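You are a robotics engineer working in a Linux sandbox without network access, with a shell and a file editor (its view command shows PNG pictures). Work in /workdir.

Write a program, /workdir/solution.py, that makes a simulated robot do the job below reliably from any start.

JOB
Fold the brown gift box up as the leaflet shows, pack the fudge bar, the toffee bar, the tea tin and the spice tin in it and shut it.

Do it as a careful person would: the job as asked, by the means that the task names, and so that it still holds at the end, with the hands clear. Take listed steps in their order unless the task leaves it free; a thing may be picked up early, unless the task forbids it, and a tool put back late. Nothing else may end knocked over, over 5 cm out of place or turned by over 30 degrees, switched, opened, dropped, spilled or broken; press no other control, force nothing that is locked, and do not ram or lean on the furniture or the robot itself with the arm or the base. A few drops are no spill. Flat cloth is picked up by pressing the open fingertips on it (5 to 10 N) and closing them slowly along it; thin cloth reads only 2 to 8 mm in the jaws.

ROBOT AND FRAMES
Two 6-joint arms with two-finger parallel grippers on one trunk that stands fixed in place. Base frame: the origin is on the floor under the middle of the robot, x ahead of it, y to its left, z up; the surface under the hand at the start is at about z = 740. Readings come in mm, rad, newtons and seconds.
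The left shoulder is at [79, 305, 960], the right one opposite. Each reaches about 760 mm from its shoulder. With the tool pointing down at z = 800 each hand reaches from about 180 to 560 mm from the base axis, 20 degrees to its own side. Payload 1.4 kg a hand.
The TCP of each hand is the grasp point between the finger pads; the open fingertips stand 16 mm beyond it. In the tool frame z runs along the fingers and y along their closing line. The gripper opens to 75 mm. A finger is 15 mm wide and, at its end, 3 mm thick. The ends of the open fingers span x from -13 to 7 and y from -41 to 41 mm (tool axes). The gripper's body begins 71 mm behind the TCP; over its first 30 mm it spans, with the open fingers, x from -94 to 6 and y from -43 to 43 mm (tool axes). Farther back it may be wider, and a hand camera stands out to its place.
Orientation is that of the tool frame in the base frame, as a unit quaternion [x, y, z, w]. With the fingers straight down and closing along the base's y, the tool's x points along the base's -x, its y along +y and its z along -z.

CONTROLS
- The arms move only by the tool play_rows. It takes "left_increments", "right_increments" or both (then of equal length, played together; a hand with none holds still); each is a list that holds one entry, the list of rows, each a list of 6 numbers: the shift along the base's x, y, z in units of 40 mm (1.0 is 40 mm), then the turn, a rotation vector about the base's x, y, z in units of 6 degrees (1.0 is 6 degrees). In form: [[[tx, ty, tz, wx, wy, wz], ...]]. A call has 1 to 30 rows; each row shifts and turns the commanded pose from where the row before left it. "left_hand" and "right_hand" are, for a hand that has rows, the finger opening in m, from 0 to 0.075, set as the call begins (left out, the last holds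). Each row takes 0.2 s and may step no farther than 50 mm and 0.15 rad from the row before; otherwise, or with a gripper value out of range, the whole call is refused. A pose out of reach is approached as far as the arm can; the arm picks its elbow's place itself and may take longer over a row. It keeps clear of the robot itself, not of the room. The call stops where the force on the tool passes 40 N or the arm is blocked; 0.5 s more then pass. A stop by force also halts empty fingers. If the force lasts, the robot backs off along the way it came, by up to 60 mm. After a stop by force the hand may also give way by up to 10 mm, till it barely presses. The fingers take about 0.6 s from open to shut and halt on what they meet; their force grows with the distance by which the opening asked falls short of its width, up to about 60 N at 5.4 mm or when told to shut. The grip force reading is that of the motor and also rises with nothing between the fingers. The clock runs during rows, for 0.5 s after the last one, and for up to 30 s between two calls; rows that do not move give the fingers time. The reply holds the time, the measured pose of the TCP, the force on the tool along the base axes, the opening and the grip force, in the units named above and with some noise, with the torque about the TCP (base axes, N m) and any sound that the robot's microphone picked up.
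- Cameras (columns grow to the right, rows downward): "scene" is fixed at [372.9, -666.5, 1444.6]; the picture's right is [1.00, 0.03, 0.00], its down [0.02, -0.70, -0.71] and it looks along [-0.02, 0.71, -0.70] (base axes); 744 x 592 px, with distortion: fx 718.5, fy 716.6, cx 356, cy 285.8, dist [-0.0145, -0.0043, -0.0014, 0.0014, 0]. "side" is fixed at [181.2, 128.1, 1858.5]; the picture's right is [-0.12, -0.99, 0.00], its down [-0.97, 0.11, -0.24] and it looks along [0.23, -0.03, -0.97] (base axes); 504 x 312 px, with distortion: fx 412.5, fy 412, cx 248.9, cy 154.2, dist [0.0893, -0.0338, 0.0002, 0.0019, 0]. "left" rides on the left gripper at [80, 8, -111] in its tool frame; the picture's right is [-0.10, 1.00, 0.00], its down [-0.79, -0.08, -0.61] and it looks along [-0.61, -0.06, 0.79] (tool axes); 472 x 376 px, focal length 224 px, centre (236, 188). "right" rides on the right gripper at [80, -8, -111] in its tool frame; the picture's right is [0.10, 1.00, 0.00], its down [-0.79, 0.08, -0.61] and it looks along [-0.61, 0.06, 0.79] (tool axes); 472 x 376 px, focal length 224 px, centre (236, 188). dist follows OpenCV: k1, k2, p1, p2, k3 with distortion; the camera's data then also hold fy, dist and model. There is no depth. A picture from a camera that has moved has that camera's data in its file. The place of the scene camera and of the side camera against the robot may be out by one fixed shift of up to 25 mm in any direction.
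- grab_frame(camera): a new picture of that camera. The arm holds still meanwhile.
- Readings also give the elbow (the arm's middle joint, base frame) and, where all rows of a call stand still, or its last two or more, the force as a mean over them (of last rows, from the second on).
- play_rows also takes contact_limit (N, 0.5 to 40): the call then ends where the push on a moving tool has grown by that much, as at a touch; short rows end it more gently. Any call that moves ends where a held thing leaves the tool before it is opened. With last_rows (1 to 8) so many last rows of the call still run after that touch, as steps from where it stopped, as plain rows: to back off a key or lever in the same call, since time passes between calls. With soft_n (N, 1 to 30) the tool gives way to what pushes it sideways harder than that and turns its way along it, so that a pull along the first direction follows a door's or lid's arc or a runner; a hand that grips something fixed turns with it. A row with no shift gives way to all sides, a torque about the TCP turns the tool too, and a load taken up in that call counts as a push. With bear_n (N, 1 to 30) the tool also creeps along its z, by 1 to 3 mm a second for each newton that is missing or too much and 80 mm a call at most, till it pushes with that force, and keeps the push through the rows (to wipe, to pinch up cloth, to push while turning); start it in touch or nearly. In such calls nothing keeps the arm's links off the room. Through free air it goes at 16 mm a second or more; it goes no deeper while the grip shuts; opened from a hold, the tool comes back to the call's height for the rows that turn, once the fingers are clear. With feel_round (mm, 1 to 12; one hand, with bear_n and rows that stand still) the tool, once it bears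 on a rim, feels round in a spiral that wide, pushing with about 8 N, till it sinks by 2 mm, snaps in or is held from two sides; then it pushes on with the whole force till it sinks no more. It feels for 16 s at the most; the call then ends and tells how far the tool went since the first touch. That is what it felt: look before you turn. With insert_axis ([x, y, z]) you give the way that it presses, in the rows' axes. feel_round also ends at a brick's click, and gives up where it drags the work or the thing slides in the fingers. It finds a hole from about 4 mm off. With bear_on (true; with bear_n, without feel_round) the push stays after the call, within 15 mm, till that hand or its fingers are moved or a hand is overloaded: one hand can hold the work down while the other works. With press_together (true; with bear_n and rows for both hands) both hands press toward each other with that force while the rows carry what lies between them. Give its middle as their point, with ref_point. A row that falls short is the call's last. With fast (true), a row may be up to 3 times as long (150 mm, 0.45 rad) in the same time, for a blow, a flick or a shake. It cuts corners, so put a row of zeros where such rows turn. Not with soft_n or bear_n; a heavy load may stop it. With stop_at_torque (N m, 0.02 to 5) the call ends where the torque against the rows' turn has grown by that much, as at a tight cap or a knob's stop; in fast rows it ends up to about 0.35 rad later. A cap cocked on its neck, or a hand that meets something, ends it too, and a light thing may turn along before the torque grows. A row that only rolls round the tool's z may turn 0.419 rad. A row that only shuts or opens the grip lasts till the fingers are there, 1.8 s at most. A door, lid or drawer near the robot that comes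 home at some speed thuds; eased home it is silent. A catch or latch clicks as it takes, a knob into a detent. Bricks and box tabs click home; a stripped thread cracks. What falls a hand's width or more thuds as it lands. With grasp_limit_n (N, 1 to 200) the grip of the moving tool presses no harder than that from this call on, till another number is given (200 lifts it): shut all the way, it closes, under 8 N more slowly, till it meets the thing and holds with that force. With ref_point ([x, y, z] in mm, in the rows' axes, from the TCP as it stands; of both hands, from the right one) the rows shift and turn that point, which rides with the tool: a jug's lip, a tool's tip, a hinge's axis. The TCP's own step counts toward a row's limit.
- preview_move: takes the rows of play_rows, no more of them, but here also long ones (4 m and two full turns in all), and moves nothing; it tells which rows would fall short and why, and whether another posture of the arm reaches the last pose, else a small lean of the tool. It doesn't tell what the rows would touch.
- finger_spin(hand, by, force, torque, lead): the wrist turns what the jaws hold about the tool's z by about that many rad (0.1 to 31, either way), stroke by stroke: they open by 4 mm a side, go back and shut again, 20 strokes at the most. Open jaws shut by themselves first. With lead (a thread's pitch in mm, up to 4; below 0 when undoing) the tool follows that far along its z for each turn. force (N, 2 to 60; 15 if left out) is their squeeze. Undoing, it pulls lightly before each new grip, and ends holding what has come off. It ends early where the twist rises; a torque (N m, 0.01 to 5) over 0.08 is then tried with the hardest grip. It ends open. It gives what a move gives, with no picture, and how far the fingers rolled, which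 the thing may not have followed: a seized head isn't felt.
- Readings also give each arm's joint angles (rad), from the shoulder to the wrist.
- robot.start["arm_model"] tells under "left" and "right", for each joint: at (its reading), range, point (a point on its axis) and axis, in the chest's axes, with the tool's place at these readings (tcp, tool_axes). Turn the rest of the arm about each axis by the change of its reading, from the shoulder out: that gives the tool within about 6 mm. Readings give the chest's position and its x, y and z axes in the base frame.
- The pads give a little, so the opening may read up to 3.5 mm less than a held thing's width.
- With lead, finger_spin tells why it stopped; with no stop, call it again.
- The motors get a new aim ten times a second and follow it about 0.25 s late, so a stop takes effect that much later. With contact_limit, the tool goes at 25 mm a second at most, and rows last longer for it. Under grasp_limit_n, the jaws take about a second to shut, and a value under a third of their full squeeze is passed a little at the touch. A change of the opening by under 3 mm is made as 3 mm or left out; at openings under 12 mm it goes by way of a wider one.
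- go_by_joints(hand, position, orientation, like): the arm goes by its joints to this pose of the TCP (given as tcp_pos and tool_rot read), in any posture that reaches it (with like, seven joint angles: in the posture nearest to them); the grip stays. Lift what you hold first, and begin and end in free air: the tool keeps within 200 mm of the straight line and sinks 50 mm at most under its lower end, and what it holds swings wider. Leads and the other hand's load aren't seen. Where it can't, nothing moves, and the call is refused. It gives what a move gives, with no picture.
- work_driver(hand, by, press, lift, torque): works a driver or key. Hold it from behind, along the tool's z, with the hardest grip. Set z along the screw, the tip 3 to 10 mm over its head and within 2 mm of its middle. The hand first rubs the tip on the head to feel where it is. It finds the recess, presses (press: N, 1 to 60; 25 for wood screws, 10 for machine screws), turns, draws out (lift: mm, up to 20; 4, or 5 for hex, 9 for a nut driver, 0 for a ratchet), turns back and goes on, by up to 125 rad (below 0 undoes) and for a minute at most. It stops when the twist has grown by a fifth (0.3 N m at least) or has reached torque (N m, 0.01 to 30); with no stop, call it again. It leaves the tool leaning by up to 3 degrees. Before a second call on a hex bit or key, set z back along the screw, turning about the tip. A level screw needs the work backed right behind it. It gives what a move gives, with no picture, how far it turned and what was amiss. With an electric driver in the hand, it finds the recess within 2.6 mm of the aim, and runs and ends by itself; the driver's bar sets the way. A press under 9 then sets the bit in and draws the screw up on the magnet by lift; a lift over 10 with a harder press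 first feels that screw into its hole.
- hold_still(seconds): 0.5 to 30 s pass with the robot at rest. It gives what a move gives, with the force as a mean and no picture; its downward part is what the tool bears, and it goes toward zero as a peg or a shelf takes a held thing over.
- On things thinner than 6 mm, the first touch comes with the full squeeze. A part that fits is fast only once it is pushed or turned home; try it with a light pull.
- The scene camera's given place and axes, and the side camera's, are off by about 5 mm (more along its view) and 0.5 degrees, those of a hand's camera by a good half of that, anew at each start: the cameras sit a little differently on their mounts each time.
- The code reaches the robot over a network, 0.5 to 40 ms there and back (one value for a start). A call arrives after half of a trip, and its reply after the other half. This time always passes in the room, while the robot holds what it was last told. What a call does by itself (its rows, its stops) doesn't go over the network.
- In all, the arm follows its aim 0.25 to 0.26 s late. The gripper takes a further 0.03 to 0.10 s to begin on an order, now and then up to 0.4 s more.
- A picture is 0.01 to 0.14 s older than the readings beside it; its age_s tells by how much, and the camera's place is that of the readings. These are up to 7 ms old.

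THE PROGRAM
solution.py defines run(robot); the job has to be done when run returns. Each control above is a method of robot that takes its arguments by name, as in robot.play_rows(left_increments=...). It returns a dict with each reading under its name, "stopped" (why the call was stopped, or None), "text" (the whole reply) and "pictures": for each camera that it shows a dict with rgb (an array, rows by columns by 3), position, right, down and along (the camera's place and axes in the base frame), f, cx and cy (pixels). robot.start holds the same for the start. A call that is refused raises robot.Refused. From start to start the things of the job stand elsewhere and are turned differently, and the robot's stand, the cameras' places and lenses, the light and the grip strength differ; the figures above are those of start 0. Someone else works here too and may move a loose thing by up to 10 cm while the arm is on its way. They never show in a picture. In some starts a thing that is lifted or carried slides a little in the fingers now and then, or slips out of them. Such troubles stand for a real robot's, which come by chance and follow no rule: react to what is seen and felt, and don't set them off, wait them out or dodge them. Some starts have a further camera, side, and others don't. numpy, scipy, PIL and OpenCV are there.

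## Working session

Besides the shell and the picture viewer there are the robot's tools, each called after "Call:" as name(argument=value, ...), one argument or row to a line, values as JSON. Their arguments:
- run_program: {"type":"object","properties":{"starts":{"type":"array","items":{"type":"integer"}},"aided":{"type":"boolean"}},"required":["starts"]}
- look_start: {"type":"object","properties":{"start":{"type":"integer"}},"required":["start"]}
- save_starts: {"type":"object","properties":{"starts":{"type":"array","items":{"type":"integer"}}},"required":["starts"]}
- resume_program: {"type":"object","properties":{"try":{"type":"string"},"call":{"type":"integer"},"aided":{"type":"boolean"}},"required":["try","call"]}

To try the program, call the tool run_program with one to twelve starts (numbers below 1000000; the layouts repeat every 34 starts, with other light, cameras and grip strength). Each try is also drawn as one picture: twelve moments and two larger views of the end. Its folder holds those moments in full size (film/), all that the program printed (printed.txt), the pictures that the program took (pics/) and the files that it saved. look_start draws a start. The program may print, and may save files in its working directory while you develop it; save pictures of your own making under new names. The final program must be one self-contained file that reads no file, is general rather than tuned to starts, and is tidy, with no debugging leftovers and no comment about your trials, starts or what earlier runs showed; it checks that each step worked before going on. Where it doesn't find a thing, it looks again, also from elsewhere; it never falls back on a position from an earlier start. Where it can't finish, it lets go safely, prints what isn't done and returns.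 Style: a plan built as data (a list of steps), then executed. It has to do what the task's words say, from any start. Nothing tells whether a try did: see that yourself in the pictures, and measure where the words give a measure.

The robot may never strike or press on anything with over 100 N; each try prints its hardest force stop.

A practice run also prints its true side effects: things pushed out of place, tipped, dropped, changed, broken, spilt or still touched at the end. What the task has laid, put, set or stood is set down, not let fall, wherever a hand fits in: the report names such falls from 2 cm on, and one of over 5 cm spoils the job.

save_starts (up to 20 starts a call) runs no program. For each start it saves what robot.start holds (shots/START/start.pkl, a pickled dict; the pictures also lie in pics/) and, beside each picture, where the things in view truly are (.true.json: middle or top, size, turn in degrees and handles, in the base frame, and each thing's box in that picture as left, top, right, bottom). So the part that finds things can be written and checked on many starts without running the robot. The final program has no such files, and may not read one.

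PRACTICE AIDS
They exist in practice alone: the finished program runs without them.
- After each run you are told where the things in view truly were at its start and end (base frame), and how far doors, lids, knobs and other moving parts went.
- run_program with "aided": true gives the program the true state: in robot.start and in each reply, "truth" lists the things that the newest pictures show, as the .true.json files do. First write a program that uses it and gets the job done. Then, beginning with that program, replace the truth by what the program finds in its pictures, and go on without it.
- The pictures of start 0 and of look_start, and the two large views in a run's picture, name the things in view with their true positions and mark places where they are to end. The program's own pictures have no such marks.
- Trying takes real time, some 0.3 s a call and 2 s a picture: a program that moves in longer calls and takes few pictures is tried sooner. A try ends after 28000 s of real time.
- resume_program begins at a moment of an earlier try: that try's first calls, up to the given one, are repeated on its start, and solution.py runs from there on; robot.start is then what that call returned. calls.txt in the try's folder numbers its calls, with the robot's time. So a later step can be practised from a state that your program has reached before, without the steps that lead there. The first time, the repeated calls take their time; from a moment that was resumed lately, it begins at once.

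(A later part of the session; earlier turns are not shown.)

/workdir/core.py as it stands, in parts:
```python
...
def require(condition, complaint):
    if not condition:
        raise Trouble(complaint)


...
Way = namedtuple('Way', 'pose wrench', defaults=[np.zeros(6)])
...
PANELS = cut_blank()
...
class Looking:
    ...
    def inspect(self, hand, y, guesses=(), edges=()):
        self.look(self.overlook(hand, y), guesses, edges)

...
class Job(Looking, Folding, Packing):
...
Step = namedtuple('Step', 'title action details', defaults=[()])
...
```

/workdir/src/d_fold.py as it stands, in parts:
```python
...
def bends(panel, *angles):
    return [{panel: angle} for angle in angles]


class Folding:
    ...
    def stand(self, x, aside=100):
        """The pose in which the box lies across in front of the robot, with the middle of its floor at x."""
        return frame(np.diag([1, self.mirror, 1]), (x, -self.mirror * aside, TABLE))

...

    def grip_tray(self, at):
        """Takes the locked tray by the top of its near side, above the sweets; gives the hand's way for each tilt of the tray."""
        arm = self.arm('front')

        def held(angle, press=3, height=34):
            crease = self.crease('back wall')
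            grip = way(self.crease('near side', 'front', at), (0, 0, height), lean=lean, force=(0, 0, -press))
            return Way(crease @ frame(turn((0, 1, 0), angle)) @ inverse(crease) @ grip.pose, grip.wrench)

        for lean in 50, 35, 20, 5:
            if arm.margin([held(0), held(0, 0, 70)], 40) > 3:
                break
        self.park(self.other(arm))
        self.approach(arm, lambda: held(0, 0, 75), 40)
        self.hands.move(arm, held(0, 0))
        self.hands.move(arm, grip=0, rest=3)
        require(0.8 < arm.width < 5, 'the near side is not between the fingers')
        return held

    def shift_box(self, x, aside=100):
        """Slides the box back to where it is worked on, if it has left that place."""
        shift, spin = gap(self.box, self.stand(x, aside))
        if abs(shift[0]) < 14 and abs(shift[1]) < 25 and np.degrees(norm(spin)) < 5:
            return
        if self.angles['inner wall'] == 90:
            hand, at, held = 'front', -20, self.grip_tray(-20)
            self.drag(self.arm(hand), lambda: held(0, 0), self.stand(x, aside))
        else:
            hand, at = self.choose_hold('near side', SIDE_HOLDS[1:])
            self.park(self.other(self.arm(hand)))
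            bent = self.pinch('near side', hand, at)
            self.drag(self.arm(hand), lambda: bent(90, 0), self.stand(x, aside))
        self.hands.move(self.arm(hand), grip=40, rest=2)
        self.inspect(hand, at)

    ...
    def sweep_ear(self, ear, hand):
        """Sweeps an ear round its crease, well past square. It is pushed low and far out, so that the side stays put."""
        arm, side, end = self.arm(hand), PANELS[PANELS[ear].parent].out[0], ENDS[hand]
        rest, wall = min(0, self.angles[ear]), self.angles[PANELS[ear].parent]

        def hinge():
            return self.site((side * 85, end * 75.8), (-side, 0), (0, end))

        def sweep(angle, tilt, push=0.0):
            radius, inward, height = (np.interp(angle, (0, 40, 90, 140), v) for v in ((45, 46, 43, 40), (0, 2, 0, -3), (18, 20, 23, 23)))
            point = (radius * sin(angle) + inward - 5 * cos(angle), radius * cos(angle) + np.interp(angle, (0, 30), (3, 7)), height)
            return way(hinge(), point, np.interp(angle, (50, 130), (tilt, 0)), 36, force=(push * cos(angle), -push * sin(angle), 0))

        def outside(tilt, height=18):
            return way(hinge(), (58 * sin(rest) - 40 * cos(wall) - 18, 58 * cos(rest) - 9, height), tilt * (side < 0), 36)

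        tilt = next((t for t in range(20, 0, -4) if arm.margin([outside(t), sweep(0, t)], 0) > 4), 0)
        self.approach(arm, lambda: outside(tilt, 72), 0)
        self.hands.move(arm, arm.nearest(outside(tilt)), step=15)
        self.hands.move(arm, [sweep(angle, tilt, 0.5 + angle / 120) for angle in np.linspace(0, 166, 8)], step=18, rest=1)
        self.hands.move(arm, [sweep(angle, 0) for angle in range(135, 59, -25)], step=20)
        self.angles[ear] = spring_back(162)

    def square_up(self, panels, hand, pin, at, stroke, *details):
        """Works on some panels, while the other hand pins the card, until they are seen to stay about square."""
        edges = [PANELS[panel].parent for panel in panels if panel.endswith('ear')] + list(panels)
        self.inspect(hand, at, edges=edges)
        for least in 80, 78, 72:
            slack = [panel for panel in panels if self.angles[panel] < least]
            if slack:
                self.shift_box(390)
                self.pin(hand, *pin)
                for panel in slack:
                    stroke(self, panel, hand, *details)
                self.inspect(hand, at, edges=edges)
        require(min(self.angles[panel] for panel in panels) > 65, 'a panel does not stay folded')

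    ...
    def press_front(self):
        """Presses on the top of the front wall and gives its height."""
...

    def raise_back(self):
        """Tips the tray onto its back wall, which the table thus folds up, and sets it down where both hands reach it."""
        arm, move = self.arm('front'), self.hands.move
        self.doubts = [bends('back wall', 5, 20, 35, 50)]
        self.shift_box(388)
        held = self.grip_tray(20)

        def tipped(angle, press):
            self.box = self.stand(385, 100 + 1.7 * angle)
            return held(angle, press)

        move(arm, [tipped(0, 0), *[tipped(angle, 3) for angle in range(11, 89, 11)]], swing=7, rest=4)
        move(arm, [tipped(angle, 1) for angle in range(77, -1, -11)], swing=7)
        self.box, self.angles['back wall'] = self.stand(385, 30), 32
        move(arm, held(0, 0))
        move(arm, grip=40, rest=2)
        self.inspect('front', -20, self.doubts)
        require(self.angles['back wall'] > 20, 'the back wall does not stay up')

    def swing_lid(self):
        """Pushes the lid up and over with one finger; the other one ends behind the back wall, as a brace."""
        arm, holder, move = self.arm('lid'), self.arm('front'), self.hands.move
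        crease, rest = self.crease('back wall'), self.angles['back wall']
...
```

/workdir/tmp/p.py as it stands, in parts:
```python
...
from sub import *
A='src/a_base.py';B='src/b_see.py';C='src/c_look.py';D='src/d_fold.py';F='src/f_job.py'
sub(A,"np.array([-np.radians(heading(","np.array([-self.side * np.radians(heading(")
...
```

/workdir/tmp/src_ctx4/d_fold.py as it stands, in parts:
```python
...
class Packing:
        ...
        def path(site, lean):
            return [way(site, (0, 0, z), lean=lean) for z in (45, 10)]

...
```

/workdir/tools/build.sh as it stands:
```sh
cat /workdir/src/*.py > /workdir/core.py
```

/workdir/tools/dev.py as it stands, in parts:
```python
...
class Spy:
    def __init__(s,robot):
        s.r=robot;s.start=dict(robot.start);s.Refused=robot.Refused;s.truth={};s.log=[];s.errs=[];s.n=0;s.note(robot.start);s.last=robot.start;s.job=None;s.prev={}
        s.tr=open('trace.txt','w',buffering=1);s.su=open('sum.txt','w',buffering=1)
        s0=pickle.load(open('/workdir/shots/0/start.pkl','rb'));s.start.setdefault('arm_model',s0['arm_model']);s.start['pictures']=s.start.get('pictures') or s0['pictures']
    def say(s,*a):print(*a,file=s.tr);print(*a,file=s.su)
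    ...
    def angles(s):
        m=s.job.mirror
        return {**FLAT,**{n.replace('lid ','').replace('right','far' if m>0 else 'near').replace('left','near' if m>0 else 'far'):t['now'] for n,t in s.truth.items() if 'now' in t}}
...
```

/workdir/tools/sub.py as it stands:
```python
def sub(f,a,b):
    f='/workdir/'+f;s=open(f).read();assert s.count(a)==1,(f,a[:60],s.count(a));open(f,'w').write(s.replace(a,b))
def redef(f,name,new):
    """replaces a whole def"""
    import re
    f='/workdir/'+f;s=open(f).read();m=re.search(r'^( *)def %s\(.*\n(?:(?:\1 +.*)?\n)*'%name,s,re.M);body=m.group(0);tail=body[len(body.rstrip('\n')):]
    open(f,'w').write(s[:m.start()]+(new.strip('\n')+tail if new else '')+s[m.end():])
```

```bash
cd /workdir && python - <<'E'
import sys;sys.path.insert(0,'tools')
from sub import sub,redef
sub('src/d_fold.py','''    def grip_tray(self, at):
        """Takes the locked tray by the top of its near side, above the sweets; gives the hand's way for each tilt of the tray."""''','''    def grip_tray(self, at, low):
        """Takes the locked tray by its near side, with the fingertips at a height; gives the hand's way for each tilt of the tray."""''')
sub('src/d_fold.py',"def held(angle, press=3, height=34):","def held(angle, press=3, height=low):")
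sub('src/d_fold.py',"self.grip_tray(-20)","self.grip_tray(-20, 34)")
sub('src/d_fold.py',"self.grip_tray(20)","self.grip_tray(26, 20)")
E
sh tools/build.sh; cat > solution.py <<'E'
import sys,os; sys.path.insert(0,'/workdir/tools'); import dev
def run(robot):dev.go(robot,resume=('068_start146',15),until=16)
E
```

```text
(no output)
```

Call:
resume_program(
  try="068_start146",
  call=456,
  aided=true,
)

```text
start 146: the program crashed; ended at 665 s after 0 calls; force stops 0; side effects: none; picture: runs/069_start146/film.png
truly, at the start (base frame, mm): brown gift box middle [396.0, 134.0, 741.0], turned 5.0 degrees; fudge bar middle [525.0, 447.0, 751.0], turned -61.0 degrees; brown gift box inside top [396.0, 136.0, 743.0], turned 5.0 degrees; toffee bar middle [386.0, -196.0, 751.0], turned -25.0 degrees; tea tin middle [316.0, 513.0, 751.0], turned -8.0 degrees; spice tin middle [368.0, -387.0, 751.0], turned 88.0 degrees; brown gift box left front ear middle [296.0, 20.0, 741.0], turned to -0.0 degrees (shut 90.0, open 0.0); brown gift box wall top middle [408.0, 1.0, 741.0], turned to -0.0 degrees (shut 90.0, open 0.0); brown gift box inner wall middle [411.0, -27.0, 741.0], turned to -0.0 degrees (shut 90.0, open 0.0); brown gift box front wall middle [405.0, 30.0, 741.0], turned to -0.0 degrees (shut 90.0, open 0.0); brown gift box left side middle [287.0, 124.0, 741.0], turned to -0.0 degrees (shut 90.0, open 0.0); brown gift box left back ear middle [277.0, 228.0, 741.0], turned to 0.0 degrees (shut 90.0, open 0.0); brown gift box back wall middle [386.0, 239.0, 741.0], turned to -0.0 degrees (shut 90.0, open 0.0); brown gift box left lid wing middle [278.0, 332.0, 741.0], turned to 0.0 degrees (shut 90.0, open 0.0); brown gift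 box lid middle [377.0, 338.0, 741.0], turned to 0.0 degrees (shut 90.0, open 0.0); brown gift box right front ear middle [515.0, 40.0, 741.0], turned to -0.0 degrees (shut 90.0, open 0.0)
truly, at the end (base frame, mm): brown gift box middle [383.0, -101.0, 742.0], turned 0.0 degrees; fudge bar middle [525.0, 447.0, 751.0], turned -61.0 degrees; brown gift box inside top [383.0, -99.0, 743.0], turned 0.0 degrees; toffee bar middle [488.0, -422.0, 751.0], turned -16.0 degrees; tea tin middle [316.0, 513.0, 751.0], turned -8.0 degrees; spice tin middle [368.0, -387.0, 751.0], turned 88.0 degrees; brown gift box lid flap middle [384.0, 186.0, 761.0], turned to 65.9 degrees (shut 90.0, open 0.0); brown gift box lid middle [384.0, 103.0, 741.0], turned to 0.0 degrees (shut 90.0, open 0.0); brown gift box left lid wing middle [305.0, 107.0, 761.0], turned to 94.0 degrees (shut 90.0, open 0.0); brown gift box right lid wing middle [462.0, 106.0, 761.0], turned to 93.5 degrees (shut 90.0, open 0.0); brown gift box back wall middle [383.0, 4.0, 742.0], turned to -0.0 degrees (shut 90.0, open 0.0); brown gift box right back ear middle [440.0, -20.0, 767.0], turned to 78.3 degrees (shut 90.0, open 0.0); brown gift box left back ear middle [327.0, -24.0, 767.0], turned to 87.6 degrees (shut 90.0, open 0.0); brown gift box wall top middle [383.0, -177.0, 793.0], turned to 89.4 degrees (shut 90.0, open 0.0); brown gift box left front ear middle [328.0, -177.0, 767.0], turned to 89.6 degrees (shut 90.0, open 0.0); brown gift box front wall middle [383.0, -180.0, 767.0], turned to 89.4 degrees (shut 90.0, open 0.0)
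truly, parts that move: brown gift box left front ear turns from 90 (shut) to 0 (open) degrees: -0 at the start, -77.1 to 170.4 on the way, 89.6 at the end; brown gift box wall top turns from 90 (shut) to 0 (open) degrees: -0 at the start, -0 to 98 on the way, 89.4 at the end; brown gift box inner wall turns from 90 (shut) to 0 (open) degrees: -0 at the start, -0 to 104 on the way, 89.8 at the end; brown gift box front wall turns from 90 (shut) to 0 (open) degrees: -0 at the start, -0 to 90.5 on the way, 89.4 at the end; brown gift box left side turns from 90 (shut) to 0 (open) degrees: -0 at the start, -0 to 160.8 on the way, 89.2 at the end; brown gift box left back ear turns from 90 (shut) to 0 (open) degrees: 0 at the start, -77 to 171.6 on the way, 87.6 at the end; brown gift box back wall turns from 90 (shut) to 0 (open) degrees: -0 at the start, -1.6 to 1.6 on the way, -0 at the end; brown gift box left lid wing turns from 90 (shut) to 0 (open) degrees: 0 at the start, 0 to 172 on the way, 94 at the end
Traceback (most recent call last):
  File "solution.py", line 2, in run
    def run(robot):dev.go(robot,resume=('068_start146',15),until=16)
                   ~~~~~~^^^^^^^^^^^^^^^^^^^^^^^^^^^^^^^^^^^^^^^^^^^
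  File "/workdir/tools/dev.py", line 87, in go
    j=Dev(robot);R=j.robot;first=0;core.print=lambda *a:R.say('!!',R.n,*a)
  File "/workdir/tools/dev.py", line 50, in __init__
    spy=Spy(robot);spy.job=s;s.G=np.eye(4);super().__init__(spy)
                                           ~~~~~~~~~~~~~~~~^^^^^
  File "/workdir/core.py", line 1490, in __init__
    self.robot, self.hands = robot, Hands(robot)
                                    ~~~~~^^^^^^^
  File "/workdir/core.py", line 280, in __init__
    self.arms = [Arm(name, robot.start) for name in ('left', 'right')]
                 ~~~^^^^^^^^^^^^^^^^^^^
  File "/workdir/core.py", line 148, in __init__
    self.camera = inverse(self.read) @ camera_pose(start['pictures'][name])
                                                   ~~~~~~~~~~~~~~~~~^^^^^^
KeyError: 'left'
```

```bash
cd /workdir && cut -c1-130 runs/069_start146/trace.txt | head -20
```

```text
(no output)
```

```bash
cd /workdir && python - <<'E'
import sys;sys.path.insert(0,'tools')
from sub import sub
sub('tools/dev.py',"s.start.setdefault('arm_model',s0['arm_model']);s.start['pictures']=s.start.get('pictures') or s0['pictures']","s.start={**s0,**s.start,'pictures':{**s0['pictures'],**(s.start.get('pictures') or {})}}")
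E
```

```text
(no output)
```

Call:
resume_program(
  try="068_start146",
  call=456,
  aided=true,
)

```text
start 146: the program ran to its end; ended at 932 s after 184 calls; force stops 0; side effects: none; picture: runs/070_start146/film.png
truly, at the start (base frame, mm): brown gift box middle [396.0, 134.0, 741.0], turned 5.0 degrees; fudge bar middle [525.0, 447.0, 751.0], turned -61.0 degrees; brown gift box inside top [396.0, 136.0, 743.0], turned 5.0 degrees; toffee bar middle [386.0, -196.0, 751.0], turned -25.0 degrees; tea tin middle [316.0, 513.0, 751.0], turned -8.0 degrees; spice tin middle [368.0, -387.0, 751.0], turned 88.0 degrees; brown gift box left front ear middle [296.0, 20.0, 741.0], turned to -0.0 degrees (shut 90.0, open 0.0); brown gift box wall top middle [408.0, 1.0, 741.0], turned to -0.0 degrees (shut 90.0, open 0.0); brown gift box inner wall middle [411.0, -27.0, 741.0], turned to -0.0 degrees (shut 90.0, open 0.0); brown gift box front wall middle [405.0, 30.0, 741.0], turned to -0.0 degrees (shut 90.0, open 0.0); brown gift box left side middle [287.0, 124.0, 741.0], turned to -0.0 degrees (shut 90.0, open 0.0); brown gift box left back ear middle [277.0, 228.0, 741.0], turned to 0.0 degrees (shut 90.0, open 0.0); brown gift box back wall middle [386.0, 239.0, 741.0], turned to -0.0 degrees (shut 90.0, open 0.0); brown gift box left lid wing middle [278.0, 332.0, 741.0], turned to 0.0 degrees (shut 90.0, open 0.0); brown gift box lid middle [377.0, 338.0, 741.0], turned to 0.0 degrees (shut 90.0, open 0.0); brown gift box right front ear middle [515.0, 40.0, 741.0], turned to -0.0 degrees (shut 90.0, open 0.0)
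truly, at the end (base frame, mm): brown gift box middle [384.0, -34.0, 741.0], turned 0.0 degrees; fudge bar middle [525.0, 447.0, 751.0], turned -61.0 degrees; brown gift box inside top [384.0, -33.0, 743.0], turned 0.0 degrees; toffee bar middle [488.0, -422.0, 751.0], turned -16.0 degrees; tea tin middle [316.0, 513.0, 751.0], turned -8.0 degrees; spice tin middle [368.0, -387.0, 751.0], turned 88.0 degrees; brown gift box wall top middle [383.0, -110.0, 793.0], turned to 81.6 degrees (shut 90.0, open 0.0); brown gift box inner wall middle [383.0, -106.0, 768.0], turned to 97.5 degrees (shut 90.0, open 0.0); brown gift box front wall middle [383.0, -114.0, 767.0], turned to 89.5 degrees (shut 90.0, open 0.0); brown gift box right side middle [468.0, -35.0, 767.0], turned to 88.7 degrees (shut 90.0, open 0.0); brown gift box left side middle [300.0, -34.0, 767.0], turned to 91.4 degrees (shut 90.0, open 0.0); brown gift box left back ear middle [329.0, 43.0, 766.0], turned to 87.5 degrees (shut 90.0, open 0.0); brown gift box right back ear middle [441.0, 46.0, 768.0], turned to 79.6 degrees (shut 90.0, open 0.0); brown gift box lid flap middle [386.0, 233.0, 831.0], turned to 65.5 degrees (shut 90.0, open 0.0); brown gift box back wall middle [385.0, 69.0, 751.0], turned to 21.0 degrees (shut 90.0, open 0.0); brown gift box left lid wing middle [307.0, 159.0, 805.0], turned to 93.8 degrees (shut 90.0, open 0.0)
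truly, parts that move: brown gift box left front ear turns from 90 (shut) to 0 (open) degrees: -0 at the start, -0 to -0 on the way, -0 at the end; brown gift box wall top turns from 90 (shut) to 0 (open) degrees: -0 at the start, -0 to 89.4 on the way, 81.6 at the end; brown gift box inner wall turns from 90 (shut) to 0 (open) degrees: -0 at the start, -0 to 97.5 on the way, 97.5 at the end; brown gift box front wall turns from 90 (shut) to 0 (open) degrees: -0 at the start, -0 to 89.5 on the way, 89.5 at the end; brown gift box left side turns from 90 (shut) to 0 (open) degrees: -0 at the start, -0 to 91.4 on the way, 91.4 at the end; brown gift box left back ear turns from 90 (shut) to 0 (open) degrees: 0 at the start, 0 to 88.8 on the way, 87.5 at the end; brown gift box back wall turns from 90 (shut) to 0 (open) degrees: -0 at the start, -0 to 67 on the way, 21 at the end; brown gift box left lid wing turns from 90 (shut) to 0 (open) degrees: 0 at the start, 0 to 94 on the way, 93.8 at the end
```

```bash
cd /workdir && cut -c1-130 runs/070_start146/trace.txt | head -20
```

```text
457 park:856<grip_tra l e3,4,0 F2,0,2 w75 B:(382,-101,0,0) FW:89 wt:89 iw:90 flap:66 ns:89 nw:94 nfe:90 nbe:88 fs:89 fw:94 ffe:90 
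458 approach:862<grip_tra r e2,-1,-1 F0,-1,2 w40 
   look 460 approach:863<grip_tra err -1,0,0
461 grip_tra:983 r e1,-1,-2 F0,1,3 w40 
462 grip_tra:984 r e1,-1,-2 F0,1,3 w2 
463 raise_ba:1220 r e6,19,-6 F-2,-1,4 w2 B:(388,-155,0,27) BW:24 lid:3 fbe:81
464 raise_ba:1221 r e1,-6,-3 F0,-1,6 w2 B:(384,-109,-1,0) BW:5 lid:-1
465 raise_ba:1223 r e0,-2,-2 F-5,-3,5 w2 B:(384,-32,0,1)
466 raise_ba:1224 r e1,-3,-2 F-1,0,-1 w40 
467 overlook:774 r e1,-2,-2 F0,2,-3 w40 
468 overlook:774 r e1,-2,0 F-5,-6,-1 w0 
   look 470 inspect:778<raise_ba err 1,0,0 BW 4/5
!! 470 fold the back wall up: the back wall does not stay up
471 let_go:1509 r e-1,-2,-4 F2,2,0 w0 
472 let_go:1510 r e1,0,-1 F-1,1,-3 w0 
473 let_go:1509 l e0,1,0 F0,-1,0 w75 
474 let_go:1510 l e1,0,4 F-3,-2,-4 w75 
475 park:856<let_go r e-1,0,1 F3,0,1 w75 
476 park:856<let_go l e1,-1,0 F0,1,1 w75 
   spot 477 fud 1,-1 tea 2,-1 spi -1,3 tof -8,-2
```

```bash
cd /workdir && python - <<'E'
import sys;sys.path.insert(0,'tools')
from sub import sub,redef
sub('src/d_fold.py','''    def grip_tray(self, at, low):
        """Takes the locked tray by its near side, with the fingertips at a height; gives the hand's way for each tilt of the tray."""''','''    def grip_tray(self, at):
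        """Takes the locked tray by the top of its near side, above the sweets; gives the hand's way for each tilt of the tray."""''')
sub('src/d_fold.py',"def held(angle, press=3, height=low):","def held(angle, press=3, height=34):")
sub('src/d_fold.py',"self.grip_tray(-20, 34)","self.grip_tray(-20)")
sub('src/d_fold.py',"(0, 0, height), lean=lean, force=(0, 0, -press))\n            return Way(crease @","(0, 0, height), lean=lean, force=(0, -0.7 * press, -press))\n            return Way(crease @")
redef('src/d_fold.py','raise_back','''    def raise_back(self):
        """Tips the tray onto its back wall, which the table thus folds up, and sets it down where both hands reach it.

        The hand pushes toward the lid meanwhile, so that the table's friction helps and the tray does not swivel in the jaws.
        """
        arm, move = self.arm('front'), self.hands.move
        self.doubts = [bends('back wall', 5, 20, 35, 50)]
        self.shift_box(388)
        held = self.grip_tray(20)

        def tipped(angle, press):
            self.box = self.stand(385, 220 - angle / 5)
            return held(angle, press)

        move(arm, [tipped(0, 0), *[tipped(angle, 3) for angle in range(11, 89, 11)]], swing=6, rest=4)
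        move(arm, [tipped(angle, 1) for angle in range(77, -1, -11)], swing=7)
        self.box, self.angles['back wall'] = self.stand(385, 30), 32
        move(arm, held(0, 0))
        move(arm, grip=40, rest=2)
        self.inspect('front', -20, self.doubts)
        require(self.angles['back wall'] > 20, 'the back wall does not stay up')
''')
E
sh tools/build.sh; cat > solution.py <<'E'
import sys,os; sys.path.insert(0,'/workdir/tools'); import dev
def run(robot):dev.core.ATTEMPTS=1;dev.go(robot,resume=('068_start146',15),until=16)
E
```

```text
(no output)
```

Call:
resume_program(
  try="068_start146",
  call=456,
  aided=true,
)

```text
start 146: the program ran to its end; ended at 690 s after 14 calls; force stops 0; side effects: none; picture: runs/071_start146/film.png
truly, at the start (base frame, mm): brown gift box middle [396.0, 134.0, 741.0], turned 5.0 degrees; fudge bar middle [525.0, 447.0, 751.0], turned -61.0 degrees; brown gift box inside top [396.0, 136.0, 743.0], turned 5.0 degrees; toffee bar middle [386.0, -196.0, 751.0], turned -25.0 degrees; tea tin middle [316.0, 513.0, 751.0], turned -8.0 degrees; spice tin middle [368.0, -387.0, 751.0], turned 88.0 degrees; brown gift box left front ear middle [296.0, 20.0, 741.0], turned to -0.0 degrees (shut 90.0, open 0.0); brown gift box wall top middle [408.0, 1.0, 741.0], turned to -0.0 degrees (shut 90.0, open 0.0); brown gift box inner wall middle [411.0, -27.0, 741.0], turned to -0.0 degrees (shut 90.0, open 0.0); brown gift box front wall middle [405.0, 30.0, 741.0], turned to -0.0 degrees (shut 90.0, open 0.0); brown gift box left side middle [287.0, 124.0, 741.0], turned to -0.0 degrees (shut 90.0, open 0.0); brown gift box left back ear middle [277.0, 228.0, 741.0], turned to 0.0 degrees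 (shut 90.0, open 0.0); brown gift box back wall middle [386.0, 239.0, 741.0], turned to -0.0 degrees (shut 90.0, open 0.0); brown gift box left lid wing middle [278.0, 332.0, 741.0], turned to 0.0 degrees (shut 90.0, open 0.0); brown gift box lid middle [377.0, 338.0, 741.0], turned to 0.0 degrees (shut 90.0, open 0.0); brown gift box right front ear middle [515.0, 40.0, 741.0], turned to -0.0 degrees (shut 90.0, open 0.0)
truly, at the end (base frame, mm): brown gift box middle [388.0, -30.0, 741.0], turned 0.0 degrees; fudge bar middle [525.0, 447.0, 751.0], turned -61.0 degrees; brown gift box inside top [388.0, -28.0, 743.0], turned 0.0 degrees; toffee bar middle [488.0, -422.0, 751.0], turned -16.0 degrees; tea tin middle [316.0, 513.0, 751.0], turned -8.0 degrees; spice tin middle [368.0, -387.0, 751.0], turned 88.0 degrees; brown gift box wall top middle [387.0, -106.0, 793.0], turned to 79.8 degrees (shut 90.0, open 0.0); brown gift box inner wall middle [387.0, -102.0, 769.0], turned to 99.3 degrees (shut 90.0, open 0.0); brown gift box front wall middle [387.0, -109.0, 767.0], turned to 89.6 degrees (shut 90.0, open 0.0); brown gift box left side middle [304.0, -29.0, 767.0], turned to 91.5 degrees (shut 90.0, open 0.0); brown gift box right side middle [472.0, -31.0, 767.0], turned to 88.6 degrees (shut 90.0, open 0.0); brown gift box left back ear middle [333.0, 47.0, 766.0], turned to 87.3 degrees (shut 90.0, open 0.0); brown gift box right back ear middle [445.0, 50.0, 768.0], turned to 79.3 degrees (shut 90.0, open 0.0); brown gift box lid flap middle [390.0, 236.0, 833.0], turned to 65.8 degrees (shut 90.0, open 0.0); brown gift box back wall middle [388.0, 73.0, 751.0], turned to 20.8 degrees (shut 90.0, open 0.0); brown gift box left lid wing middle [311.0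, 163.0, 805.0], turned to 93.9 degrees (shut 90.0, open 0.0)
truly, parts that move: brown gift box left front ear turns from 90 (shut) to 0 (open) degrees: -0 at the start, -0 to -0 on the way, -0 at the end; brown gift box wall top turns from 90 (shut) to 0 (open) degrees: -0 at the start, -0 to 89.4 on the way, 79.8 at the end; brown gift box inner wall turns from 90 (shut) to 0 (open) degrees: -0 at the start, -0 to 99.3 on the way, 99.3 at the end; brown gift box front wall turns from 90 (shut) to 0 (open) degrees: -0 at the start, -0 to 89.6 on the way, 89.6 at the end; brown gift box left side turns from 90 (shut) to 0 (open) degrees: -0 at the start, -0 to 91.5 on the way, 91.5 at the end; brown gift box left back ear turns from 90 (shut) to 0 (open) degrees: 0 at the start, 0 to 88.2 on the way, 87.3 at the end; brown gift box back wall turns from 90 (shut) to 0 (open) degrees: -0 at the start, -0 to 67.1 on the way, 20.8 at the end; brown gift box left lid wing turns from 90 (shut) to 0 (open) degrees: 0 at the start, 0 to 94 on the way, 93.9 at the end
```

```bash
cd /workdir && cut -c1-130 runs/071_start146/trace.txt | sed -n 4,14p
```

```text
461 grip_tra:983 r e1,-1,-2 F-1,0,2 w40 
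462 grip_tra:984 r e1,-1,-2 F0,0,2 w2 
463 raise_ba:1223 r e2,5,13 F-1,-3,6 w2 B:(387,-119,1,67) wt:80 iw:99 BW:67 fbe:88
464 raise_ba:1224 r e-3,16,12 F-3,6,8 w2 B:(379,-198,0,8) BW:23 fbe:80
465 raise_ba:1226 r e3,0,-1 F-1,-3,3 w2 B:(387,-30,0,2) ns:92
466 raise_ba:1227 r e4,0,0 F0,0,0 w40 
467 overlook:774 r e2,0,-1 F0,1,-2 w40 
468 overlook:774 r e1,-1,0 F-4,-4,0 w0 
   look 470 inspect:778<raise_ba err 1,0,-1 BW 21/21
== 15 fold back wall up 456-470 t690 wt:80 iw:99 BW:21
```

```bash
cd /workdir && cat > tmp/ears.py <<'E'
import re,glob,os
for d in sorted(glob.glob('runs/05[1-4]_*')+glob.glob('runs/06[08]_*')+glob.glob('runs/07[3-9]_*')):
    if not os.path.exists(d+'/trace.txt'):continue
    A={};mx={'nbe':0,'fbe':0};seen='';at7=None;o=None
    for l in open(d+'/trace.txt'):
        if l.startswith('== 14'):o=(A.get('nbe'),A.get('fbe'))
        if l.startswith('== 15'):print(d[-3:],'max',mx['nbe'],mx['fbe'],'seen',seen,'before',o,'BW',A.get('BW'),'wt',A.get('wt'))
        if 'look' in l and 'fbe ' in l:seen+=' '.join(re.findall(r'[nf]be (\d\d/\d+)',l))+';'
        if not l.startswith(('==',' ')):
            for k,v in re.findall(r' (\w+):(-?\d+)(?= |$)',l):
                A[k]=int(v)
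                if k in mx:mx[k]=max(mx[k],int(v))
E
python tmp/ears.py; grep -n "sweep_ea\|look.*square" runs/068_start146/trace.txt | tail -12 | cut -c1-140
```

```text
t38 max 168 169 seen ;87/87 84/86; before (86, 87) BW 31 wt 89
t49 max 168 165 seen ;83/85 84/86; before (86, 85) BW 31 wt 89
t51 max 172 163 seen ;81/83 89/88; before (89, 83) BW 32 wt 91
t55 max 169 168 seen ;84/86 86/87; before (87, 86) BW 31 wt 89
t62 max 168 172 seen ;89/89 85/86; before (86, 89) BW 32 wt 89
t63 max 172 169 seen ;84/87 85/88; before (88, 87) BW None wt 89
t68 max 172 169 seen ;85/86 86/88; before (88, 87) BW 32 wt 89
t69 max 172 162 seen ;82/83 87/88; before (88, 83) BW 32 wt 89
t70 max 170 165 seen ;83/84 85/87; before (87, 85) BW 32 wt 89
t71 max 168 161 seen ;82/82 86/86; before (86, 83) BW 31 wt 89
t94 max 171 166 seen ;83/85 86/88; before (88, 85) BW 32 wt 90
107 max 172 166 seen ;83/85 86/89; before (89, 85) BW 32 wt 90
109 max 172 165 seen ;85/85 86/88; before (89, 85) BW 32 wt 89
110 max 167 163 seen ;82/83 84/86; before (86, 84) BW 32 wt 89
111 max 171 166 seen ;85/86 87/88; before (88, 86) BW 32 wt 90
112 max 171 156 seen ;80/80 86/88; before (88, 81) BW 23 wt 86
113 max 170 164 seen ;83/83 86/87; before (87, 84) BW 32 wt 89
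116 max 169 165 seen ;82/84 85/86; before (87, 85) BW 32 wt 90
114 max 169 164 seen ;82/84 86/87; before (87, 84) BW 32 wt 90
118 max 169 166 seen ;82/85 86/86; before (87, 85) BW 32 wt 92
120 max 170 169 seen ;84/87 86/88; before (88, 87) BW 32 wt 90
121 max 170 166 seen ;83/86 86/87; before (88, 86) BW 32 wt 89
122 max 172 161 seen ;80/83 86/88; before (89, 83) BW 32 wt 89
124 max 172 165 seen ;84/85 85/88; before (88, 85) BW 32 wt 90
126 max 172 166 seen ;84/85 86/88; before (89, 85) BW 32 wt 89
127 max 168 165 seen ;84/85 84/86; before (86, 85) BW 32 wt 90
129 max 170 165 seen ;84/85 84/87; before (87, 85) BW 32 wt 89
132 max 171 158 seen ;80/81 85/88; before (88, 82) BW 29 wt 86
133 max 172 166 seen ;83/85 87/89; before (89, 86) BW 32 wt 89
135 max 172 166 seen ;83/85 87/89; before (89, 86) BW 32 wt 89
214 max 172 160 seen ;82/82 86/88; before (89, 82) BW 32 wt 90
215 max 171 167 seen ;83/85 86/88; before (89, 85) BW 32 wt 90
220 max 172 163 seen ;82/83 86/88; before (88, 84) BW 32 wt 90
223 max 171 162 seen ;81/83 87/88; before (88, 84) BW 32 wt 89
140 max 166 165 seen ;85/84 83/85; before (85, 84) BW 32 wt 89
141 max 172 163 seen ;83/83 87/88; before (89, 84) BW 32 wt 89
142 max 172 165 seen ;82/84 86/89; before (89, 84) BW 32 wt 89
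144 max 166 166 seen ;85/85 83/85; before (85, 85) BW 32 wt 89
146 max 172 155 seen ;78/79 83/88; before (89, 79) BW 24 wt 81
147 max 170 165 seen ;84/85 86/88; before (88, 85) BW 32 wt 91
216:   look 245 approach:863<sweep_ea err -7,-1,0 VISION
217:246 sweep_ea:1091 l e1,1,3 F5,-2,0 w0 
218:247 sweep_ea:1092 l e6,1,9 F-5,3,1 w0 fs:72 fbe:155
219:248 sweep_ea:1093 l e0,4,-3 F6,-4,-2 w0 fbe:79
220:249 approach:862<sweep_ea l e-1,-1,-1 F0,3,1 w0 
221:   look 251 approach:863<sweep_ea err 1,-2,0
222:252 sweep_ea:1091 l e-3,1,0 F-2,2,2 w0 
223:253 sweep_ea:1092 l e-9,2,-3 F4,-2,-2 w0 ns:77 nbe:172
224:254 sweep_ea:1093 l e1,1,-3 F4,-3,-1 w0 nbe:89
229:   look 260 inspect:778<square_u err -3,0,0 fs 72/73 ns 74/77 fbe 78/79 nbe 83/88
386:   look 428 inspect:778<square_u err 0,1,0 fw 61/61 nw 61/61
411:   look 456 inspect:778<square_u err 0,2,0 fw 93/94 nw 95/94
```

```bash
cd /workdir; python - <<'E'
import sys;sys.path.insert(0,'tools')
from sub import sub,redef
sub('src/d_fold.py',"force=(0, -0.7 * press, -press))","force=(0, 0, -press))")
redef('src/d_fold.py','raise_back','''    def raise_back(self):
        """Tips the tray onto its back wall, which the table thus folds up, and sets it down where both hands reach it.

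        An ear that hinders the back wall levers the front wall's tabs up, so these are then pressed home again.
        """
        arm, move = self.arm('front'), self.hands.move
        self.doubts = [bends('back wall', 5, 20, 35, 50)]
        self.shift_box(388)
        held = self.grip_tray(20)

        def tipped(angle, press):
            self.box = self.stand(385, 100 + 1.7 * angle)
            return held(angle, press)

        move(arm, [tipped(0, 0), *[tipped(angle, 3) for angle in range(11, 89, 11)]], swing=7, rest=4)
        move(arm, [tipped(angle, 1) for angle in range(77, -1, -11)], swing=7)
        self.box, self.angles['back wall'] = self.stand(385, 30), 32
        move(arm, held(0, 0))
        move(arm, grip=40, rest=2)
        self.inspect('front', -20, self.doubts)
        if self.angles['back wall'] < 27:
            self.press_front()
        require(self.angles['back wall'] > 20, 'the back wall does not stay up')
''')
sub('src/d_fold.py',"""        self.hands.move(arm, [sweep(angle, tilt, 0.5 + angle / 120) for angle in np.linspace(0, 166, 8)], step=18, rest=1)
""","""        self.hands.move(arm, [sweep(166 * share, tilt, 0.5 + 1.4 * share + more * share ** 3) for share in np.linspace(0, 1, 8)],
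                        step=18, rest=1)
""")
sub('src/d_fold.py',"""        rest, wall = min(0, self.angles[ear]), self.angles[PANELS[ear].parent]
""","""        rest, wall = min(0, self.angles[ear]), self.angles[PANELS[ear].parent]
        more = 1.2 * (ear == 'far back ear') + 1.2 * (self.angles[ear] > 45)
""")
E
sh tools/build.sh; cat runs/05[2-4]_*/trace.txt runs/06[08]_*/trace.txt | grep "look.*square" | grep -oE "\b(ns|fs|nfe|ffe|nw|fw) [0-9]+/[0-9]+" >/dev/null; for k in "fs [0-9/]* ns [0-9/]*$" "ffe [0-9/]* nfe [0-9/]*$" "fw [0-9/]* nw [0-9/]*$"; do cat runs/05[2-4]_*/trace.txt runs/06[08]_*/trace.txt | grep "look.*square" | grep -oE "$k" | tr ' ' '\n' | grep / | awk -F/ '$2>75{print $1}' | sort -n | uniq -c | awk '{printf "%s:%s ",$2,$1}'; echo; done;  cat runs/05[2-4]_*/trace.txt runs/06[08]_*/trace.txt | grep -oE "ffe:1[0-9]+" | sort | uniq -c | awk '{printf "%s:%s ",$2,$1}'; grep "== 7" runs/068_start146/sum.txt
```

```text
83:1 85:1 86:3 87:11 88:24 89:17 90:13 
83:2 84:1 85:17 86:21 87:18 88:8 89:3 
92:4 93:13 94:42 95:8 96:3 97:1 99:1 100:3 101:1 
ffe:166:1 ffe:170:4 ffe:171:8 ffe:172:22 == 7 fold back ears in 235-260 t396 ns:77 nbe:88 fs:73 fbe:79
```

```bash
cd /workdir && python - <<'E'
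import sys;sys.path.insert(0,'tools')
from sub import sub,redef
sub('src/d_fold.py',"for least in 80, 78, 72:","for least in 82, 82, 80:")
E
sh tools/build.sh; cat > solution.py <<'E'
import sys,os; sys.path.insert(0,'/workdir/tools'); import dev
def run(robot):
    P=dev.PLAN;P.insert(16,dev.Step('press',dev.Job.press_front))
    dev.go(robot,resume=('068_start146',7),until=17)
E
```

```text
(no output)
```

Call:
resume_program(
  try="068_start146",
  call=235,
  aided=true,
)

```text
start 146: the program ran to its end; ended at 718 s after 253 calls; force stops 0; side effects: none; picture: runs/072_start146/film.png
truly, at the start (base frame, mm): brown gift box middle [396.0, 134.0, 741.0], turned 5.0 degrees; fudge bar middle [525.0, 447.0, 751.0], turned -61.0 degrees; brown gift box inside top [396.0, 136.0, 743.0], turned 5.0 degrees; toffee bar middle [386.0, -196.0, 751.0], turned -25.0 degrees; tea tin middle [316.0, 513.0, 751.0], turned -8.0 degrees; spice tin middle [368.0, -387.0, 751.0], turned 88.0 degrees; brown gift box left front ear middle [296.0, 20.0, 741.0], turned to -0.0 degrees (shut 90.0, open 0.0); brown gift box wall top middle [408.0, 1.0, 741.0], turned to -0.0 degrees (shut 90.0, open 0.0); brown gift box inner wall middle [411.0, -27.0, 741.0], turned to -0.0 degrees (shut 90.0, open 0.0); brown gift box front wall middle [405.0, 30.0, 741.0], turned to -0.0 degrees (shut 90.0, open 0.0); brown gift box left side middle [287.0, 124.0, 741.0], turned to -0.0 degrees (shut 90.0, open 0.0); brown gift box left back ear middle [277.0, 228.0, 741.0], turned to 0.0 degrees (shut 90.0, open 0.0); brown gift box back wall middle [386.0, 239.0, 741.0], turned to -0.0 degrees (shut 90.0, open 0.0); brown gift box left lid wing middle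 [278.0, 332.0, 741.0], turned to 0.0 degrees (shut 90.0, open 0.0); brown gift box lid middle [377.0, 338.0, 741.0], turned to 0.0 degrees (shut 90.0, open 0.0); brown gift box right front ear middle [515.0, 40.0, 741.0], turned to -0.0 degrees (shut 90.0, open 0.0)
truly, at the end (base frame, mm): brown gift box middle [385.0, -30.0, 741.0], turned 0.0 degrees; fudge bar middle [525.0, 447.0, 751.0], turned -61.0 degrees; brown gift box inside top [385.0, -28.0, 743.0], turned 0.0 degrees; toffee bar middle [488.0, -422.0, 751.0], turned -16.0 degrees; tea tin middle [316.0, 513.0, 751.0], turned -8.0 degrees; spice tin middle [368.0, -387.0, 751.0], turned 88.0 degrees; brown gift box wall top middle [385.0, -106.0, 793.0], turned to 89.5 degrees (shut 90.0, open 0.0); brown gift box inner wall middle [385.0, -102.0, 767.0], turned to 89.7 degrees (shut 90.0, open 0.0); brown gift box front wall middle [385.0, -109.0, 767.0], turned to 89.4 degrees (shut 90.0, open 0.0); brown gift box right front ear middle [440.0, -106.0, 767.0], turned to 89.6 degrees (shut 90.0, open 0.0); brown gift box left front ear middle [331.0, -106.0, 767.0], turned to 89.6 degrees (shut 90.0, open 0.0); brown gift box right side middle [470.0, -30.0, 767.0], turned to 89.2 degrees (shut 90.0, open 0.0); brown gift box left side middle [302.0, -30.0, 767.0], turned to 90.5 degrees (shut 90.0, open 0.0); brown gift box lid flap middle [386.0, 217.0, 866.0], turned to 65.6 degrees (shut 90.0, open 0.0); brown gift box right back ear middle [441.0, 47.0, 767.0], turned to 87.9 degrees (shut 90.0, open 0.0); brown gift box left back ear middle [330.0, 47.0, 767.0], turned to 87.5 degrees (shut 90.0, open 0.0)
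truly, parts that move: brown gift box left front ear turns from 90 (shut) to 0 (open) degrees: -0 at the start, -77.1 to 170.4 on the way, 89.6 at the end; brown gift box wall top turns from 90 (shut) to 0 (open) degrees: -0 at the start, -0 to 97.9 on the way, 89.5 at the end; brown gift box inner wall turns from 90 (shut) to 0 (open) degrees: -0 at the start, -0 to 106.3 on the way, 89.7 at the end; brown gift box front wall turns from 90 (shut) to 0 (open) degrees: -0 at the start, -0 to 90.5 on the way, 89.4 at the end; brown gift box left side turns from 90 (shut) to 0 (open) degrees: -0 at the start, -0 to 160.8 on the way, 90.5 at the end; brown gift box left back ear turns from 90 (shut) to 0 (open) degrees: 0 at the start, -77 to 171.9 on the way, 87.5 at the end; brown gift box back wall turns from 90 (shut) to 0 (open) degrees: -0 at the start, -1.8 to 87.6 on the way, 31.7 at the end; brown gift box left lid wing turns from 90 (shut) to 0 (open) degrees: 0 at the start, 0 to 172 on the way, 93.3 at the end
```

```bash
cd /workdir && cat runs/072_start146/sum.txt | cut -c1-140; grep "sweep_ea:\|look.*square\|raise_ba:\|press_fr" runs/072_start146/trace.txt | cut -c1-130
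```

```text
   look 245 approach:863<sweep_ea err -8,-1,0 VISION
== 7 fold back ears in 235-275 t420 ns:78 nbe:89 fs:70 fbe:89
== 8 straighten far side 275-290 t439 fs:89
== 9 start front wall 290-305 t457 FW:26 ns:88
== 10 lock front wall 305-331 t510 FW:89 wt:89 iw:90
== 11 fold near wing 331-368 t556 nw:61
== 12 fold far wing 368-404 t600 fw:61
== 13 fold flap 404-440 t645 flap:66
== 14 square wings 440-471 t688 nw:93 fw:93
== 15 fold back wall up 471-485 t712 BW:32
== 16 press 485-488 t718
   look 239 inspect:778<square_u err -1,-1,0 fs 82/82 ns 78/82 fbe -37/-36 nbe -40/-36
246 sweep_ea:1092 l e2,0,3 F-3,2,2 w0 
247 sweep_ea:1093 l e15,-2,14 F-6,2,2 w0 fs:69 fbe:161
248 sweep_ea:1095 l e0,3,-2 F5,-3,-2 w0 fs:72 fbe:83
252 sweep_ea:1092 l e-2,0,1 F1,0,4 w0 
253 sweep_ea:1093 l e-9,2,-3 F4,-2,0 w0 ns:78 nbe:172
254 sweep_ea:1095 l e2,-1,-3 F3,-2,-2 w0 nbe:89
   look 260 inspect:778<square_u err -3,-2,0 fs 72/72 ns 75/78 fbe 80/82 nbe 84/89
267 sweep_ea:1092 l e0,1,0 F-4,2,2 w0 
268 sweep_ea:1093 l e22,-6,16 F-8,2,1 w0 fs:57 fbe:172
269 sweep_ea:1095 l e2,1,-2 F5,-3,-2 w0 fs:70 fbe:90
   look 275 inspect:778<square_u err -2,-1,0 fs 70/70 ns 74/78 fbe 87/89 nbe 84/89
329 press_fr:1189 r e-2,-1,1 F1,-1,0 w0 
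330 press_fr:1190 r e-2,0,1 F2,0,24 w0 wt:89 iw:90
331 press_fr:1192 r e-1,0,2 F0,-1,-1 w0 
   look 443 inspect:778<square_u err 0,2,0 fw 61/61 nw 61/61
   look 471 inspect:778<square_u err 0,2,0 fw 93/93 nw 94/93
478 raise_ba:1225 r e3,2,4 F-2,-3,4 w2 B:(387,-169,1,88) BW:88
479 raise_ba:1226 r e1,-1,0 F1,0,4 w2 B:(384,-100,0,0) BW:32
480 raise_ba:1228 r e0,0,-1 F-2,-2,2 w2 B:(384,-30,0,0)
481 raise_ba:1229 r e1,0,0 F-1,-2,2 w40 
486 press_fr:1189 r e2,-2,0 F3,2,0 w0 
487 press_fr:1190 r e2,0,2 F-3,-1,26 w0 
488 press_fr:1192 r e2,-2,2 F-1,-1,-3 w0 
```

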